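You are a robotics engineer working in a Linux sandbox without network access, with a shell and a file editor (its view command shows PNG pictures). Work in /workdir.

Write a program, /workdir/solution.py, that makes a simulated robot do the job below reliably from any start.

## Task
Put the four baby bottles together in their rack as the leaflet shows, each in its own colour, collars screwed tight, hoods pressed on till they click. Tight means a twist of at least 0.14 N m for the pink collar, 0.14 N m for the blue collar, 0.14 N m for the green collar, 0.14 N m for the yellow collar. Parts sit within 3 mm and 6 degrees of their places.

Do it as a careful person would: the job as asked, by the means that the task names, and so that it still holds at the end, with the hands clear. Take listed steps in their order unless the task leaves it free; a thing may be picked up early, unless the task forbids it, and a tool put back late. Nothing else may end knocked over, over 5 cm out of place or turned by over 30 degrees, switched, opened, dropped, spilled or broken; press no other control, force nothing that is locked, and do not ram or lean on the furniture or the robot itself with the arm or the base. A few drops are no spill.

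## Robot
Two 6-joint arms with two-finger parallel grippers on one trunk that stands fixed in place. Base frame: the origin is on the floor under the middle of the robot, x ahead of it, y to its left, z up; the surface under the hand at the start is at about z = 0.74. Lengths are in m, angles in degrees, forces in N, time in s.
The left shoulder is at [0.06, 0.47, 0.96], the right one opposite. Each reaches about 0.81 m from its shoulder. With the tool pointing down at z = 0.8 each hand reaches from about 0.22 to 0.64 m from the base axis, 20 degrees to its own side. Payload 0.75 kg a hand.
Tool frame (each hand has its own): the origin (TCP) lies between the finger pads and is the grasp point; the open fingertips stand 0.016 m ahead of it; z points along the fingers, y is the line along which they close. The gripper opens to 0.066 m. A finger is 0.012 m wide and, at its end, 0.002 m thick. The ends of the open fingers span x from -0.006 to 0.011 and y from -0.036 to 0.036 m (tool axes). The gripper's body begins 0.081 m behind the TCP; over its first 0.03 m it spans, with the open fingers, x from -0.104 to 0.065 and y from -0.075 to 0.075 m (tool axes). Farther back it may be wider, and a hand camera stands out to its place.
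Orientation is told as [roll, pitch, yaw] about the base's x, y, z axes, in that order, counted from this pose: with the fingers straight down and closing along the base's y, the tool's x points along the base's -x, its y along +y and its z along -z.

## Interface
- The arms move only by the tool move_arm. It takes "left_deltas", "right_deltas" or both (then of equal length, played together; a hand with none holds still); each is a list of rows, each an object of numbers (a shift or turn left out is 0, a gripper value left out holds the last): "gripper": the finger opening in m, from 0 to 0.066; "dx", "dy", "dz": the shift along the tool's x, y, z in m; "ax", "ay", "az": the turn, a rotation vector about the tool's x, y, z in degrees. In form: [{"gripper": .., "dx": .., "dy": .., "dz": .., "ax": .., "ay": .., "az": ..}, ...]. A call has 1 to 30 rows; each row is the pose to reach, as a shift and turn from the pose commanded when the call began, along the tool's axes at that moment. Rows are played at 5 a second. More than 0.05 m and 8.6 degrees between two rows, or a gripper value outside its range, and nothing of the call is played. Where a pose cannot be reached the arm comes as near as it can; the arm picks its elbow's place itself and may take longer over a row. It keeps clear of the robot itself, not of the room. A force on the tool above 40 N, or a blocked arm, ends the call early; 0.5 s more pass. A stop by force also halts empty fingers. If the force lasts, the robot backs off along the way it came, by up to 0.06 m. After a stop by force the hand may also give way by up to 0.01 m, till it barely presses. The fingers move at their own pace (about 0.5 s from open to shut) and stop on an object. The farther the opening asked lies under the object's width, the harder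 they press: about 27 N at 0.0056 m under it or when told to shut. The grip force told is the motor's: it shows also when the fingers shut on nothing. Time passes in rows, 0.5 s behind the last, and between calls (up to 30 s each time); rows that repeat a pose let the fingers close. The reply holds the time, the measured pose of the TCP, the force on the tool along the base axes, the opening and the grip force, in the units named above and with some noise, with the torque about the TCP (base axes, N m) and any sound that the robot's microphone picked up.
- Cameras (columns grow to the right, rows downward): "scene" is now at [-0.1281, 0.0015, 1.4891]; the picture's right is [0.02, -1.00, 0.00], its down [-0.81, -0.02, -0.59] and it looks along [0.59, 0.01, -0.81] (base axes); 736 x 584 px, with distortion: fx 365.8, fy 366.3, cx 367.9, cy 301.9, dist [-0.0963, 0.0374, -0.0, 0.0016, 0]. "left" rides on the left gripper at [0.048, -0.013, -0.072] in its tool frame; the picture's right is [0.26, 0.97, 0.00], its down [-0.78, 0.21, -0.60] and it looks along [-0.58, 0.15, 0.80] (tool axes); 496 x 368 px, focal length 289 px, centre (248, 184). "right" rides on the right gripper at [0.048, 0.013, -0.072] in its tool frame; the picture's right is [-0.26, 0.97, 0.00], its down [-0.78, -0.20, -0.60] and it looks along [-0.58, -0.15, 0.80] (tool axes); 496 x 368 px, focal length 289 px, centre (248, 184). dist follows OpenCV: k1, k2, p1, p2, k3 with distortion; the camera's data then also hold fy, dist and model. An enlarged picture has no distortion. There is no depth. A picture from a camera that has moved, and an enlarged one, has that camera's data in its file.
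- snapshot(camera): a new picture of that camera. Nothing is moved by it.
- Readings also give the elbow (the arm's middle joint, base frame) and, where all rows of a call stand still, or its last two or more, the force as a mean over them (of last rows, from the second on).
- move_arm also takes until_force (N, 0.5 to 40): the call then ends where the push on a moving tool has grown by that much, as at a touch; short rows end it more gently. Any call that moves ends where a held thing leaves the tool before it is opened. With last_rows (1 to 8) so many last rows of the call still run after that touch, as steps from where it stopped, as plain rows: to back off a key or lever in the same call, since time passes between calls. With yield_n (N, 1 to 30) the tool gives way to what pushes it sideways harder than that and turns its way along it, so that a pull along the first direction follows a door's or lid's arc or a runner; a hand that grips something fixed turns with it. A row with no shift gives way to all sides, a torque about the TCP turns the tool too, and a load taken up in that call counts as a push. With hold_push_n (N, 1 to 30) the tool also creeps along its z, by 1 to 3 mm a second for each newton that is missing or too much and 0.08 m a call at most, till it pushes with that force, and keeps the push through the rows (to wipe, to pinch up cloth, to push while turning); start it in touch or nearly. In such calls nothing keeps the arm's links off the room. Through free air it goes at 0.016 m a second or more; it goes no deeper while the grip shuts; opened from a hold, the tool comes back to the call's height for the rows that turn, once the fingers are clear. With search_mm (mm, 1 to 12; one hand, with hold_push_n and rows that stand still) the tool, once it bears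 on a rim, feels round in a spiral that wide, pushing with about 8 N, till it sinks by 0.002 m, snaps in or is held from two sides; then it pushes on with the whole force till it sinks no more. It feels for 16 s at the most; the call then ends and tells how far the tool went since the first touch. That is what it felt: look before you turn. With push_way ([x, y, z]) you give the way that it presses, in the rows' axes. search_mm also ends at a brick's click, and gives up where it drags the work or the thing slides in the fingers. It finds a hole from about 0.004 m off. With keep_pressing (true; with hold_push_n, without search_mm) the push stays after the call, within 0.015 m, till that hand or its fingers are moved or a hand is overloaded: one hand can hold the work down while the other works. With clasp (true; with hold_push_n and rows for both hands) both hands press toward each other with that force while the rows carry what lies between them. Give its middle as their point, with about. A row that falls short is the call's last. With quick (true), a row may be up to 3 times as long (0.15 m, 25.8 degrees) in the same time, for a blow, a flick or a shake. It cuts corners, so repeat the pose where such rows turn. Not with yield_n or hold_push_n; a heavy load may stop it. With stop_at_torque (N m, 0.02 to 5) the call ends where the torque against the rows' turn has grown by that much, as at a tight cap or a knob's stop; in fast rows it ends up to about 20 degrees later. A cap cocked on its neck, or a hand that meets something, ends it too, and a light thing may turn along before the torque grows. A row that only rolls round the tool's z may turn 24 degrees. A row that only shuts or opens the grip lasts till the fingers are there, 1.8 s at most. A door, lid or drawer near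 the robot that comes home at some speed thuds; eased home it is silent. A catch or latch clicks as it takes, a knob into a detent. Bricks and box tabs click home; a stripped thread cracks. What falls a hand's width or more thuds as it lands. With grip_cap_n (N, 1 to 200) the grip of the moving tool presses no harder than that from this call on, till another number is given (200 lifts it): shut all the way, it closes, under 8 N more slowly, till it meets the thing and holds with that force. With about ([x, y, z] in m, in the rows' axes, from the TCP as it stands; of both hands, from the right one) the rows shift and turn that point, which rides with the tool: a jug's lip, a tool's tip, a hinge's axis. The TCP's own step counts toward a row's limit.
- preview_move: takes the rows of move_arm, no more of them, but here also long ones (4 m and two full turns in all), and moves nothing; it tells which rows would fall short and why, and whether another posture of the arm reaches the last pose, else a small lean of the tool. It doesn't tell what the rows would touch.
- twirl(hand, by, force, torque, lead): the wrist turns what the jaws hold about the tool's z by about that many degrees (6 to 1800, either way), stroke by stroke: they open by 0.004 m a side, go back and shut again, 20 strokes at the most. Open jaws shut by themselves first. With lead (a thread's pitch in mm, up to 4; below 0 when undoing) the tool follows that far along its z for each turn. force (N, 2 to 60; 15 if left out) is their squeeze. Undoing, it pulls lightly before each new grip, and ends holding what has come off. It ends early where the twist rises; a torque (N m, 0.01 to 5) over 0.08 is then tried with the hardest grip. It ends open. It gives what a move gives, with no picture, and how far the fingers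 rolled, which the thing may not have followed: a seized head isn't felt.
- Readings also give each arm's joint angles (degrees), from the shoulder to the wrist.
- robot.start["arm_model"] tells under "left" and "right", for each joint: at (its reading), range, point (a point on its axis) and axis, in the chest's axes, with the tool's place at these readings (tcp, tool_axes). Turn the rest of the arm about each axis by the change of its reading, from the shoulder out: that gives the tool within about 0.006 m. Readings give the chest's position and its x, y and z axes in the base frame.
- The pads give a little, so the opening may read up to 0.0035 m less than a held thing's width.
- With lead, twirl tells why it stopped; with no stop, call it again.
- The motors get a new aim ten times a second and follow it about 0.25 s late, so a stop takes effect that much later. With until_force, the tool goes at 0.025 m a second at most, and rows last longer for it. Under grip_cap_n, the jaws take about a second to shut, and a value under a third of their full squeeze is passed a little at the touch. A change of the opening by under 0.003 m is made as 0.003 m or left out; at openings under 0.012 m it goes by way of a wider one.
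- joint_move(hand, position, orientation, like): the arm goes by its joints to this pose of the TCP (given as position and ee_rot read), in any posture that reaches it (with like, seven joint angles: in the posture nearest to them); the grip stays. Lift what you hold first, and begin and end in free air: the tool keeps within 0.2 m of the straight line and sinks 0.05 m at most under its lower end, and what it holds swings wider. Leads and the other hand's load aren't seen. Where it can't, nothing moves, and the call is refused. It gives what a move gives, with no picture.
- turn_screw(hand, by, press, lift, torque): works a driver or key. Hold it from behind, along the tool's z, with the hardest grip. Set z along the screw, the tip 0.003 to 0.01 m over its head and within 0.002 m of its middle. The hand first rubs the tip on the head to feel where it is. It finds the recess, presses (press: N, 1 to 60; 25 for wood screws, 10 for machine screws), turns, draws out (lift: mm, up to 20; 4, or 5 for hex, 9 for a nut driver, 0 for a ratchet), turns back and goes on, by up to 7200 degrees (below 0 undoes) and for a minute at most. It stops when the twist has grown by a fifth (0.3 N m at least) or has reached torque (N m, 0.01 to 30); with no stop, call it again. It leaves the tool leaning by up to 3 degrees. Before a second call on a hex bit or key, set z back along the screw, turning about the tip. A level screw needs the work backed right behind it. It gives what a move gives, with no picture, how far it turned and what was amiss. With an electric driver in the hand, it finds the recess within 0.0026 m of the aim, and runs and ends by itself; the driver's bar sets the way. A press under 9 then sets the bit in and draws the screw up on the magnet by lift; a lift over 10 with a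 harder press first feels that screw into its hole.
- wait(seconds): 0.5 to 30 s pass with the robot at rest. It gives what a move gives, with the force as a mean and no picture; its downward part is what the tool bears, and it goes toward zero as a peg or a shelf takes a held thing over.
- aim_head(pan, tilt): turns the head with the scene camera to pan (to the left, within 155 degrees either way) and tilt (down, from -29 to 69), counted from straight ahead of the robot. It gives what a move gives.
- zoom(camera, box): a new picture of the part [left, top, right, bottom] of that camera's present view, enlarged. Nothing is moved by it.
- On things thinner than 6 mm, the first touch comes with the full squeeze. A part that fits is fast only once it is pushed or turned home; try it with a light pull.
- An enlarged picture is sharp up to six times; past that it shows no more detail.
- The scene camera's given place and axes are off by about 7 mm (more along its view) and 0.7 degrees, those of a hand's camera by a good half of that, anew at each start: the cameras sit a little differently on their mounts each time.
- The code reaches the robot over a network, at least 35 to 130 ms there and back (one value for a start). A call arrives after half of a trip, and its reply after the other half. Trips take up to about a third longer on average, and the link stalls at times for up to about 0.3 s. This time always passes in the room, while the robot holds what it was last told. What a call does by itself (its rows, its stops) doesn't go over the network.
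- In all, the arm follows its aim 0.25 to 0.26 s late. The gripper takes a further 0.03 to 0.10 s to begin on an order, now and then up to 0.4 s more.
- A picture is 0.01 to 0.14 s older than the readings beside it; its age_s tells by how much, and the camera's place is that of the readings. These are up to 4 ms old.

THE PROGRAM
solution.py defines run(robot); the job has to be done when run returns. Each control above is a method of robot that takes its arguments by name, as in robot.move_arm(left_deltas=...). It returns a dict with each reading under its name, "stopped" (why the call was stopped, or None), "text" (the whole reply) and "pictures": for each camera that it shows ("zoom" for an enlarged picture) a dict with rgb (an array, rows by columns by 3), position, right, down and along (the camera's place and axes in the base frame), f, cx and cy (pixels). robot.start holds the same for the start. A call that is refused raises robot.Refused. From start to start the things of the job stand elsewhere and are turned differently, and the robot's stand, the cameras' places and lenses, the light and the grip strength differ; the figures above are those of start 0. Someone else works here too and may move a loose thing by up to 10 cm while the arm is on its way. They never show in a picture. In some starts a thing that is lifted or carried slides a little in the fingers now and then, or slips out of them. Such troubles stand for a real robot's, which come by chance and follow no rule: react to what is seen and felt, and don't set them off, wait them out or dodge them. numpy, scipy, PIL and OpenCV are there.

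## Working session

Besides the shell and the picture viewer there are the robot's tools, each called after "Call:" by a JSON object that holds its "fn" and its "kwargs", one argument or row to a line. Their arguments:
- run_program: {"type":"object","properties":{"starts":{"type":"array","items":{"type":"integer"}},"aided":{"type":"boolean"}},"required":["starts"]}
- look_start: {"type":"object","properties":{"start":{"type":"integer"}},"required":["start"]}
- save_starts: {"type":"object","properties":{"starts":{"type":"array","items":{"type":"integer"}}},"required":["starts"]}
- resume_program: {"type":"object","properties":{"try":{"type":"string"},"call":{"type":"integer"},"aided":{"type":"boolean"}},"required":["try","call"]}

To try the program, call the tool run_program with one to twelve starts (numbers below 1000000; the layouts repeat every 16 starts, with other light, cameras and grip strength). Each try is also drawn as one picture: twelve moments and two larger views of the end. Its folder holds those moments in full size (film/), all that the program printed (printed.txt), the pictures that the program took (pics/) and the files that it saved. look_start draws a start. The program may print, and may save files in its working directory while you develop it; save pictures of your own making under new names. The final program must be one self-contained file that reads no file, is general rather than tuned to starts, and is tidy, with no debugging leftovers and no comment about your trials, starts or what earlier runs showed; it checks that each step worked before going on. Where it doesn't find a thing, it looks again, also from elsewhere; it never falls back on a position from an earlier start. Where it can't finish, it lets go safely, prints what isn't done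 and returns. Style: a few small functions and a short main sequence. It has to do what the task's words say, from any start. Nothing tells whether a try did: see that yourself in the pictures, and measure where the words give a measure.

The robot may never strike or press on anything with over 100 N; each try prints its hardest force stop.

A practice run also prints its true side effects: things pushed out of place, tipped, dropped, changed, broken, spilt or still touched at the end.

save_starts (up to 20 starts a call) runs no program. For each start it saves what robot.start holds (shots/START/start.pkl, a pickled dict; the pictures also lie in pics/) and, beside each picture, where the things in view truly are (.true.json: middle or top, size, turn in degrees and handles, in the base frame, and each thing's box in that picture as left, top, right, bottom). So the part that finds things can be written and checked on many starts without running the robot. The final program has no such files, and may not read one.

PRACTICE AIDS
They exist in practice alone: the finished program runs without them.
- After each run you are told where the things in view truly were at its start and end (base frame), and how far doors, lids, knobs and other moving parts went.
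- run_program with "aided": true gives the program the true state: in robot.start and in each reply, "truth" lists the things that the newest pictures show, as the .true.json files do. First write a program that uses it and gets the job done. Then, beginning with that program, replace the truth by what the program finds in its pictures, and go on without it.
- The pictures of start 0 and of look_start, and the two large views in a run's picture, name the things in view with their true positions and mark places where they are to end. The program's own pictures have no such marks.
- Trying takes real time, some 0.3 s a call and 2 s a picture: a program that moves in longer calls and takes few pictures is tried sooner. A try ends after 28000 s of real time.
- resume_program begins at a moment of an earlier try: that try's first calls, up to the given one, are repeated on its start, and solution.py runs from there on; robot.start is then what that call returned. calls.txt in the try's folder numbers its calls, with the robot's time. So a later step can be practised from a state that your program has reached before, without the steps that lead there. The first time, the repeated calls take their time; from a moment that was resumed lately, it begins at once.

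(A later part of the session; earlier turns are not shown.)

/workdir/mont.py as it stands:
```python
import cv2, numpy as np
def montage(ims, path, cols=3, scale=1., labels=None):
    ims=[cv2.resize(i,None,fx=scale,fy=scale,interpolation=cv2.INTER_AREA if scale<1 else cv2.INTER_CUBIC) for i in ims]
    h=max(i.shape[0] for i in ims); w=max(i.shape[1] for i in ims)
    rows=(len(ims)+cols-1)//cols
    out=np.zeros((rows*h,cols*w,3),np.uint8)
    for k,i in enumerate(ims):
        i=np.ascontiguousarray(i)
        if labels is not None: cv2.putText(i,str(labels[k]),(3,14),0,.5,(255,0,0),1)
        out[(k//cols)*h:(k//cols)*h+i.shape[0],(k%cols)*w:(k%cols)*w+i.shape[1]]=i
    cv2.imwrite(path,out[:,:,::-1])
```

Call:
{"fn": "run_program", "kwargs": {
  "starts": [246,247,248,249,252,253,254,255]
}}

```text
start 246: the program ran to its end; ended at 1685 s after 1148 calls; force stops 0; side effects: none; picture: runs/035_start246/film.png
truly, at the start (base frame, m): bottle rack middle [0.496, 0.051, 0.754], turned -94.0 degrees; pink feeding bottle middle [0.56, 0.222, 0.793], turned -120.0 degrees; vent tube middle [0.512, -0.339, 0.772], turned -76.0 degrees; teat middle [0.351, -0.269, 0.765], turned -92.0 degrees; blue feeding bottle middle [0.465, 0.392, 0.793], turned -95.0 degrees; vent tube middle [0.626, -0.295, 0.768], turned -101.0 degrees; teat middle [0.425, -0.188, 0.765], turned -92.0 degrees; green feeding bottle middle [0.59, 0.465, 0.789], turned 150.0 degrees; vent tube middle [0.567, -0.275, 0.782], turned -92.0 degrees; teat middle [0.42, -0.354, 0.765], turned -92.0 degrees; yellow feeding bottle middle [0.363, 0.319, 0.793], turned -97.0 degrees; vent tube middle [0.495, -0.273, 0.782], turned -92.0 degrees; teat middle [0.52, -0.452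, 0.761], turned -99.0 degrees; pink collar middle [0.348, -0.352, 0.753], turned -92.0 degrees; pink hood middle [0.37, 0.392, 0.769], turned -90.0 degrees; blue collar middle [0.497, -0.19, 0.753], turned -92.0 degrees
truly, at the end (base frame, m): bottle rack middle [0.354, 0.002, 0.754], turned -90.0 degrees; pink feeding bottle middle [0.399, 0.047, 0.798], turned 136.0 degrees; blue feeding bottle middle [0.399, -0.044, 0.798], turned 41.0 degrees; green feeding bottle middle [0.309, 0.046, 0.798], turned 33.0 degrees; yellow feeding bottle middle [0.309, -0.043, 0.798], turned 54.0 degrees; pink collar middle [0.399, 0.047, 0.845], turned 118.0 degrees; pink hood middle [0.399, 0.047, 0.874], turned -120.0 degrees; blue collar middle [0.399, -0.044, 0.845], turned -85.0 degrees; blue hood middle [0.399, -0.044, 0.874], turned -120.0 degrees; green collar middle [0.309, 0.046, 0.845], turned 60.0 degrees; green hood middle [0.309, 0.046, 0.874], turned -91.0 degrees; yellow collar middle [0.309, -0.043, 0.845], turned -65.0 degrees; yellow hood middle [0.309, -0.043, 0.874], turned 116.0 degrees; bottle tray middle [0.465, 0.307, 0.745], turned -90.0 degrees; teat tray middle [0.459, -0.272, 0.765], turned -92.0 degrees
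Trouble: the yellow hood is no longer there.
Trouble: the hood does not sit on the yellow stack.
pink: done
blue: done
green: done
yellow: done

start 247: the program ran to its end; ended at 730 s after 475 calls; force stops 0; side effects: bb bottle1 on the floor; picture: runs/035_start247/film.png
truly, at the start (base frame, m): bottle rack middle [0.457, 0.019, 0.754], turned -92.0 degrees; pink feeding bottle middle [0.56, 0.172, 0.793], turned -120.0 degrees; vent tube middle [0.581, -0.445, 0.772], turned -81.0 degrees; teat middle [0.357, -0.323, 0.765], turned -90.0 degrees; blue feeding bottle middle [0.454, 0.332, 0.793], turned -174.0 degrees; vent tube middle [0.573, -0.24, 0.782], turned -90.0 degrees; teat middle [0.429, -0.24, 0.765], turned -90.0 degrees; green feeding bottle middle [0.56, 0.342, 0.793], turned -70.0 degrees; vent tube middle [0.635, -0.284, 0.768], turned 40.0 degrees; teat middle [0.445, -0.422, 0.765], turned 32.0 degrees; yellow feeding bottle middle [0.643, 0.356, 0.789], turned 23.0 degrees; vent tube middle [0.501, -0.323, 0.782], turned -90.0 degrees; teat middle [0.464, -0.489, 0.761], turned -77.0 degrees; pink collar middle [0.369, -0.415, 0.753], turned 103.0 degrees; pink hood middle [0.37, 0.342, 0.769], turned -90.0 degrees; blue collar middle [0.501, -0.24, 0.753], turned -90.0 degrees
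truly, at the end (base frame, m): bottle rack middle [0.354, 0.002, 0.754], turned -89.0 degrees; pink feeding bottle middle [0.399, 0.047, 0.798], turned -167.0 degrees; vent tube middle [0.581, -0.445, 0.772], turned -81.0 degrees; teat middle [0.357, -0.323, 0.765], turned -90.0 degrees; vent tube middle [0.573, -0.24, 0.782], turned -90.0 degrees; teat middle [0.429, -0.24, 0.765], turned -90.0 degrees; green feeding bottle middle [0.308, 0.047, 0.798], turned -131.0 degrees; vent tube middle [0.635, -0.284, 0.768], turned 40.0 degrees; teat middle [0.445, -0.422, 0.765], turned 32.0 degrees; yellow feeding bottle middle [0.31, -0.044, 0.798], turned -36.0 degrees; vent tube middle [0.501, -0.323, 0.782], turned -90.0 degrees; teat middle [0.464, -0.489, 0.761], turned -77.0 degrees; pink collar middle [0.369, -0.415, 0.753], turned 103.0 degrees; pink hood middle [0.37, 0.342, 0.769], turned -90.0 degrees; blue collar middle [0.501, -0.24, 0.753], turned -90.0 degrees; blue hood middle [0.465, 0.172, 0.769], turned -90.0 degrees
Trouble: the blue bottle slipped out.
Trouble: no bottle is to be seen.
Trouble: no bottle is to be seen.
Trouble: no bottle is to be seen.
Trouble: no bottle is to be seen.
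Trouble: no bottle is to be seen.
Trouble: no bottle is to be seen.
Trouble: no bottle is to be seen.
Trouble: no bottle is to be seen.
Trouble: no bottle is to be seen.
Trouble: no bottle is to be seen.
pink: not done: no vent, no teat, no collar, no hood
blue: not done: no bottle, no vent, no teat, no collar, no hood
green: not done: no vent, no teat, no collar, no hood
yellow: not done: no vent, no teat, no collar, no hood

start 248: the program ran to its end; ended at 1448 s after 978 calls; force stops 0; side effects: none; picture: runs/035_start248/film.png
truly, at the start (base frame, m): bottle rack middle [0.497, 0.114, 0.754], turned -98.0 degrees; pink feeding bottle middle [0.56, 0.272, 0.793], turned -120.0 degrees; vent tube middle [0.466, -0.375, 0.768], turned 154.0 degrees; teat middle [0.342, -0.243, 0.765], turned 107.0 degrees; blue feeding bottle middle [0.465, 0.442, 0.793], turned -95.0 degrees; vent tube middle [0.588, -0.16, 0.756], turned -61.0 degrees; teat middle [0.431, -0.137, 0.765], turned -89.0 degrees; green feeding bottle middle [0.56, 0.442, 0.793], turned -70.0 degrees; vent tube middle [0.574, -0.249, 0.756], turned 131.0 degrees; teat middle [0.435, -0.303, 0.765], turned -89.0 degrees; yellow feeding bottle middle [0.56, 0.357, 0.793], turned -45.0 degrees; vent tube middle [0.505, -0.218, 0.782], turned -89.0 degrees; teat middle [0.565, -0.388, 0.761], turned 10.0 degrees; pink collar middle [0.371, -0.387, 0.749], turned 122.0 degrees; pink hood middle [0.37, 0.442, 0.769], turned -90.0 degrees; blue collar middle [0.503, -0.135, 0.753], turned -89.0 degrees
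truly, at the end (base frame, m): bottle rack middle [0.355, 0.014, 0.754], turned -90.0 degrees; pink feeding bottle middle [0.399, 0.06, 0.798], turned 13.0 degrees; blue feeding bottle middle [0.399, -0.03, 0.798], turned 150.0 degrees; green feeding bottle middle [0.309, 0.059, 0.798], turned 48.0 degrees; yellow feeding bottle middle [0.31, -0.032, 0.798], turned -128.0 degrees; pink collar middle [0.399, 0.06, 0.845], turned 109.0 degrees; pink hood middle [0.399, 0.06, 0.874], turned -135.0 degrees; blue collar middle [0.399, -0.03, 0.845], turned 38.0 degrees; blue hood middle [0.399, -0.03, 0.874], turned -120.0 degrees; green collar middle [0.309, 0.059, 0.845], turned -60.0 degrees; green hood middle [0.309, 0.059, 0.874], turned -120.0 degrees; yellow collar middle [0.31, -0.032, 0.845], turned 101.0 degrees; yellow hood middle [0.31, -0.032, 0.874], turned 50.0 degrees; bottle tray middle [0.465, 0.357, 0.745], turned -90.0 degrees
Trouble: the fingers do not get hold of the vent.
pink: done
blue: done
green: done
yellow: done

start 249: the program ran to its end; ended at 1508 s after 999 calls; force stops 0; side effects: none; picture: runs/035_start249/film.png
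truly, at the start (base frame, m): bottle rack middle [0.443, -0.042, 0.754], turned -101.0 degrees; pink feeding bottle middle [0.56, 0.122, 0.793], turned -120.0 degrees; vent tube middle [0.497, -0.432, 0.772], turned 87.0 degrees; teat middle [0.357, -0.373, 0.765], turned -90.0 degrees; blue feeding bottle middle [0.452, 0.308, 0.793], turned 141.0 degrees; vent tube middle [0.573, -0.29, 0.782], turned -90.0 degrees; teat middle [0.429, -0.29, 0.765], turned -90.0 degrees; green feeding bottle middle [0.584, 0.307, 0.793], turned -116.0 degrees; vent tube middle [0.538, -0.385, 0.756], turned 169.0 degrees; teat middle [0.585, -0.524, 0.761], turned -106.0 degrees; yellow feeding bottle middle [0.445, 0.212, 0.793], turned 6.0 degrees; vent tube middle [0.501, -0.373, 0.782], turned -90.0 degrees; teat middle [0.449, -0.535, 0.761], turned -140.0 degrees; pink collar middle [0.357, -0.456, 0.753], turned -90.0 degrees; pink hood middle [0.349, 0.303, 0.769], turned 179.0 degrees; blue collar middle [0.501, -0.29, 0.753], turned -90.0 degrees
truly, at the end (base frame, m): bottle rack middle [0.355, -0.03, 0.754], turned -91.0 degrees; pink feeding bottle middle [0.4, 0.014, 0.798], turned 136.0 degrees; blue feeding bottle middle [0.399, -0.077, 0.798], turned -82.0 degrees; green feeding bottle middle [0.31, 0.015, 0.798], turned 1.0 degrees; yellow feeding bottle middle [0.31, -0.075, 0.798], turned -132.0 degrees; pink collar middle [0.4, 0.014, 0.845], turned 121.0 degrees; pink hood middle [0.4, 0.014, 0.874], turned 149.0 degrees; blue collar middle [0.399, -0.077, 0.845], turned -87.0 degrees; blue hood middle [0.399, -0.077, 0.874], turned -119.0 degrees; green collar middle [0.31, 0.015, 0.845], turned -57.0 degrees; green hood middle [0.31, 0.015, 0.874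], turned -90.0 degrees; yellow collar middle [0.31, -0.075, 0.845], turned 35.0 degrees; yellow hood middle [0.31, -0.075, 0.874], turned 164.0 degrees; teat tray middle [0.467, -0.374, 0.765], turned -90.0 degrees
pink: done
blue: done
green: done
yellow: done

start 252: the program ran to its end; ended at 1568 s after 1069 calls; force stops 0; side effects: none; picture: runs/035_start252/film.png
truly, at the start (base frame, m): bottle rack middle [0.606, 0.048, 0.754], turned -74.0 degrees; pink feeding bottle middle [0.634, 0.22, 0.793], turned -121.0 degrees; vent tube middle [0.584, -0.428, 0.752], turned -166.0 degrees; teat middle [0.457, -0.273, 0.765], turned -90.0 degrees; blue feeding bottle middle [0.525, 0.347, 0.793], turned -99.0 degrees; vent tube middle [0.673, -0.19, 0.782], turned -90.0 degrees; teat middle [0.529, -0.19, 0.765], turned -90.0 degrees; green feeding bottle middle [0.638, 0.39, 0.793], turned -71.0 degrees; vent tube middle [0.673, -0.308, 0.756], turned 175.0 degrees; teat middle [0.541, -0.342, 0.765], turned 15.0 degrees; yellow feeding bottle middle [0.636, 0.305, 0.793], turned -46.0 degrees; vent tube middle [0.601, -0.273, 0.782], turned -90.0 degrees; teat middle [0.61, -0.333, 0.765], turned -124.0 degrees; pink collar middle [0.466, -0.436, 0.749], turned 88.0 degrees; pink hood middle [0.448, 0.395, 0.769], turned -91.0 degrees; blue collar middle [0.601, -0.19, 0.753], turned -90.0 degrees
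truly, at the end (base frame, m): bottle rack middle [0.456, 0.003, 0.754], turned -89.0 degrees; pink feeding bottle middle [0.499, 0.049, 0.798], turned 178.0 degrees; blue feeding bottle middle [0.501, -0.042, 0.798], turned 112.0 degrees; green feeding bottle middle [0.41, 0.048, 0.798], turned -168.0 degrees; yellow feeding bottle middle [0.411, -0.043, 0.798], turned 86.0 degrees; pink collar middle [0.499, 0.049, 0.845], turned -166.0 degrees; pink hood middle [0.499, 0.049, 0.874], turned -121.0 degrees; blue collar middle [0.501, -0.042, 0.845], turned -21.0 degrees; blue hood middle [0.501, -0.042, 0.874], turned -136.0 degrees; green collar middle [0.41, 0.048, 0.845], turned 58.0 degrees; green hood middle [0.41, 0.048, 0.874], turned -91.0 degrees; yellow collar middle [0.411, -0.043, 0.845], turned -84.0 degrees; yellow hood middle [0.411, -0.043, 0.874], turned -123.0 degrees
Trouble: the vent is not where it was.
pink: done
blue: done
green: done
yellow: done

start 253: the program ran to its end; ended at 1498 s after 1004 calls; force stops 0; side effects: none; picture: runs/035_start253/film.png
truly, at the start (base frame, m): bottle rack middle [0.399, 0.092, 0.754], turned -108.0 degrees; pink feeding bottle middle [0.51, 0.272, 0.793], turned -120.0 degrees; vent tube middle [0.489, -0.37, 0.768], turned -123.0 degrees; teat middle [0.287, -0.202, 0.765], turned -13.0 degrees; blue feeding bottle middle [0.344, 0.433, 0.793], turned 171.0 degrees; vent tube middle [0.523, -0.14, 0.782], turned -90.0 degrees; teat middle [0.379, -0.14, 0.765], turned -90.0 degrees; green feeding bottle middle [0.479, 0.449, 0.793], turned -10.0 degrees; vent tube middle [0.523, -0.223, 0.782], turned -90.0 degrees; teat middle [0.379, -0.306, 0.765], turned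 -90.0 degrees; yellow feeding bottle middle [0.51, 0.357, 0.793], turned -45.0 degrees; vent tube middle [0.451, -0.223, 0.782], turned -90.0 degrees; teat middle [0.416, -0.398, 0.761], turned 91.0 degrees; pink collar middle [0.307, -0.306, 0.753], turned -90.0 degrees; pink hood middle [0.363, 0.517, 0.765], turned 91.0 degrees; blue collar middle [0.451, -0.14, 0.753], turned -90.0 degrees
truly, at the end (base frame, m): bottle rack middle [0.361, 0.016, 0.754], turned -90.0 degrees; pink feeding bottle middle [0.405, 0.061, 0.798], turned -146.0 degrees; blue feeding bottle middle [0.405, -0.029, 0.798], turned 55.0 degrees; green feeding bottle middle [0.315, 0.06, 0.798], turned -137.0 degrees; yellow feeding bottle middle [0.316, -0.03, 0.798], turned -154.0 degrees; pink collar middle [0.405, 0.061, 0.845], turned 159.0 degrees; pink hood middle [0.405, 0.061, 0.874], turned 30.0 degrees; blue collar middle [0.405, -0.029, 0.845], turned 34.0 degrees; blue hood middle [0.405, -0.029, 0.874], turned -120.0 degrees; green collar middle [0.315, 0.06, 0.845], turned 61.0 degrees; green hood middle [0.315, 0.06, 0.874], turned -119.0 degrees; yellow collar middle [0.316, -0.03, 0.845], turned 34.0 degrees; yellow hood middle [0.316, -0.03, 0.874], turned -137.0 degrees; bottle tray middle [0.415, 0.357, 0.745], turned -90.0 degrees
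Trouble: the vent slipped out.
pink: done
blue: done
green: done
yellow: done

start 254: the program ran to its end; ended at 1483 s after 1063 calls; force stops 0; side effects: none; picture: runs/035_start254/film.png
truly, at the start (base frame, m): bottle rack middle [0.537, 0.048, 0.754], turned 86.0 degrees; pink feeding bottle middle [0.61, 0.222, 0.793], turned -120.0 degrees; vent tube middle [0.61, -0.351, 0.782], turned -90.0 degrees; teat middle [0.395, -0.266, 0.765], turned -90.0 degrees; blue feeding bottle middle [0.522, 0.363, 0.793], turned -91.0 degrees; vent tube middle [0.611, -0.185, 0.782], turned -90.0 degrees; teat middle [0.467, -0.184, 0.765], turned -90.0 degrees; green feeding bottle middle [0.449, 0.464, 0.789], turned -102.0 degrees; vent tube middle [0.611, -0.268, 0.782], turned -90.0 degrees; teat middle [0.431, -0.435, 0.761], turned -121.0 degrees; yellow feeding bottle middle [0.691, 0.433, 0.789], turned -56.0 degrees; vent tube middle [0.539, -0.267, 0.782], turned -90.0 degrees; teat middle [0.499, -0.366, 0.765], turned 88.0 degrees; pink collar middle [0.394, -0.349, 0.753], turned -90.0 degrees; pink hood middle [0.42, 0.392, 0.769], turned -90.0 degrees; blue collar middle [0.539, -0.184, 0.753], turned -90.0 degrees
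truly, at the end (base frame, m): bottle rack middle [0.399, 0.002, 0.754], turned 90.0 degrees; pink feeding bottle middle [0.354, -0.043, 0.798], turned 136.0 degrees; blue feeding bottle middle [0.354, 0.047, 0.798], turned 46.0 degrees; green feeding bottle middle [0.444, -0.043, 0.798], turned 10.0 degrees; yellow feeding bottle middle [0.444, 0.047, 0.798], turned -109.0 degrees; pink collar middle [0.354, -0.043, 0.845], turned 123.0 degrees; pink hood middle [0.354, -0.043, 0.874], turned -135.0 degrees; blue collar middle [0.354, 0.047, 0.845], turned -89.0 degrees; blue hood middle [0.354, 0.047, 0.874], turned -120.0 degrees; green collar middle [0.444, -0.043, 0.845], turned -74.0 degrees; green hood middle [0.444, -0.043, 0.874], turned -105.0 degrees; yellow collar middle [0.444, 0.047, 0.845], turned 118.0 degrees; yellow hood middle [0.444, 0.047, 0.874], turned -89.0 degrees; bottle tray middle [0.515, 0.307, 0.745], turned -90.0 degrees
Trouble: the teat is no longer there.
pink: done
blue: done
green: done
yellow: done

start 255: the program ran to its end; ended at 1519 s after 1075 calls; force stops 0; side effects: none; picture: runs/035_start255/film.png
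truly, at the start (base frame, m): bottle rack middle [0.506, 0.032, 0.754], turned -101.0 degrees; pink feeding bottle middle [0.62, 0.226, 0.793], turned -118.0 degrees; vent tube middle [0.538, -0.406, 0.768], turned -79.0 degrees; teat middle [0.421, -0.269, 0.765], turned -91.0 degrees; blue feeding bottle middle [0.509, 0.464, 0.789], turned -22.0 degrees; vent tube middle [0.638, -0.188, 0.782], turned -91.0 degrees; teat middle [0.494, -0.186, 0.765], turned -91.0 degrees; green feeding bottle middle [0.613, 0.396, 0.793], turned -68.0 degrees; vent tube middle [0.637, -0.271, 0.782], turned -91.0 degrees; teat middle [0.492, -0.352, 0.765], turned -91.0 degrees; yellow feeding bottle middle [0.536, 0.317, 0.793], turned 117.0 degrees; vent tube middle [0.565, -0.27, 0.782], turned -91.0 degrees; teat middle [0.622, -0.433, 0.761], turned 7.0 degrees; pink collar middle [0.42, -0.352, 0.753], turned -91.0 degrees; pink hood middle [0.423, 0.388, 0.769], turned -88.0 degrees; blue collar middle [0.566, -0.187, 0.753], turned -91.0 degrees
truly, at the end (base frame, m): bottle rack middle [0.407, 0.003, 0.754], turned -90.0 degrees; pink feeding bottle middle [0.452, 0.048, 0.798], turned 94.0 degrees; blue feeding bottle middle [0.453, -0.043, 0.798], turned 152.0 degrees; green feeding bottle middle [0.362, 0.048, 0.798], turned 43.0 degrees; yellow feeding bottle middle [0.362, -0.043, 0.798], turned 19.0 degrees; pink collar middle [0.452, 0.048, 0.845], turned 7.0 degrees; pink hood middle [0.452, 0.048, 0.874], turned -118.0 degrees; blue collar middle [0.453, -0.043, 0.845], turned -47.0 degrees; blue hood middle [0.453, -0.043, 0.874], turned -102.0 degrees; green collar middle [0.362, 0.048, 0.845], turned -62.0 degrees; green hood middle [0.362, 0.048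, 0.874], turned -89.0 degrees; yellow collar middle [0.362, -0.043, 0.845], turned 73.0 degrees; yellow hood middle [0.362, -0.043, 0.874], turned -117.0 degrees; bottle tray middle [0.522, 0.307, 0.745], turned -88.0 degrees
pink: done
blue: done
green: done
yellow: done
```

```bash
cd /workdir
ls runs/035_start247/pics | grep png | head -90 | tr '\n' ' '; sed -n 95,175p runs/035_start247/calls.txt | tr '\n' ';'; cat pp.py
```

```text
000_left.png 000_right.png 000_scene.png 002_scene.png 006_zoom.png 007_zoom.png 008_zoom.png 009_zoom.png 010_zoom.png 011_zoom.png 012_zoom.png 013_zoom.png 014_zoom.png 017_left.png 019_left.png 022_left.png 025_left.png 027_left.png 030_left.png 032_left.png 035_left.png 039_right.png 041_right.png 044_right.png 047_right.png 049_right.png 052_right.png 054_right.png 057_right.png 059_zoom.png 060_zoom.png 061_zoom.png 062_zoom.png 063_zoom.png 064_zoom.png 065_zoom.png 066_zoom.png 068_zoom.png 071_left.png 075_left.png 093_zoom.png 094_zoom.png 095_zoom.png 096_zoom.png 097_zoom.png 098_zoom.png 101_left.png 104_left.png 109_left.png 114_left.png 125_left.png 128_left.png 131_left.png 135_left.png 144_zoom.png 145_zoom.png 146_zoom.png 149_left.png 152_left.png 156_left.png 161_left.png 172_left.png 174_left.png 177_left.png 181_left.png 186_left.png 200_left.png 205_right.png 207_right.png 210_left.png 212_left.png 215_left.png 217_left.png 220_right.png 222_right.png 224_right.png 226_right.png 232_zoom.png 233_zoom.png 234_zoom.png 237_right.png 240_right.png 243_left.png 245_left.png 247_left.png 249_left.png 253_right.png 255_right.png 257_right.png 259_right.png 95 171.8 s move_arm;96 171.9 s snapshot;97 174.9 s move_arm;98 175.8 s move_arm;99 177.4 s move_arm;100 178.4 s move_arm;101 179.5 s move_arm;102 180.3 s move_arm;103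 181.1 s move_arm;104 182.3 s move_arm;105 183.4 s move_arm;106 183.5 s snapshot;107 186.8 s move_arm;108 186.9 s snapshot;109 188.3 s move_arm;110 189.4 s move_arm;111 189.5 s snapshot;112 190.9 s move_arm;113 191.8 s move_arm;114 193.6 s move_arm;115 193.7 s snapshot;116 195.4 s move_arm;117 196.7 s move_arm;118 198.5 s move_arm;119 199.3 s move_arm;120 200.3 s move_arm;121 201.4 s move_arm;122 203.8 s move_arm;123 203.9 s zoom;124 204.1 s zoom;125 204.2 s zoom;126 220.8 s move_arm;127 220.9 s snapshot;128 222.3 s move_arm;129 223.3 s move_arm;130 223.4 s snapshot;131 224.7 s move_arm;132 225.5 s move_arm;133 227.4 s move_arm;134 227.6 s snapshot;135 229.3 s move_arm;136 230.6 s move_arm;137 233.2 s move_arm;138 233.3 s snapshot;139 237.3 s move_arm;140 238.1 s move_arm;141 239.5 s move_arm;142 240.6 s move_arm;143 241.6 s move_arm;144 242.4 s move_arm;145 243.4 s move_arm;146 244.7 s move_arm;147 245.9 s move_arm;148 246.0 s snapshot;149 249.2 s move_arm;150 249.3 s snapshot;151 250.6 s move_arm;152 251.8 s move_arm;153 251.9 s snapshot;154 253.2 s move_arm;155 254.0 s move_arm;156 255.8 s move_arm;157 256.0 s snapshot;158 257.8 s move_arm;159 259.1 s move_arm;160 262.4 s move_arm;161 262.6 s snapshot;162 267.0 s move_arm;163 267.9 s move_arm;164 268.7 s move_arm;165 269.5 s move_arm;166 270.4 s move_arm;167 271.8 s move_arm;168 272.8 s move_arm;169 273.8 s move_arm;170 274.7 s move_arm;171 275.7 s move_arm;172 276.9 s move_arm;173 278.3 s move_arm;174 278.4 s snapshot;175 282.8 s move_arm;import sys,glob,cv2,os
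from mont import montage
run=sys.argv[1]; fs=sorted(glob.glob(f'runs/{run}/pics/*.png'),key=lambda f:int(os.path.basename(f).split('_')[0]))
num=lambda f:int(os.path.basename(f).split('_')[0])
if '-' in sys.argv[2]:
    lo,hi=map(int,sys.argv[2].split('-')); fs=[f for f in fs if lo<=num(f)<=hi]
else: fs=[f for f in fs if num(f) in set(map(int,sys.argv[2].split(',')))]
w=int(sys.argv[4]); ims=[cv2.imread(f)[:,:,::-1] for f in fs]; ims=[cv2.resize(i,(w,int(w*.742)),interpolation=cv2.INTER_AREA) for i in ims]
montage(ims,'v/a.png',int(sys.argv[3]),1.,[os.path.basename(f)[:-4] for f in fs]); print(len(fs))
```

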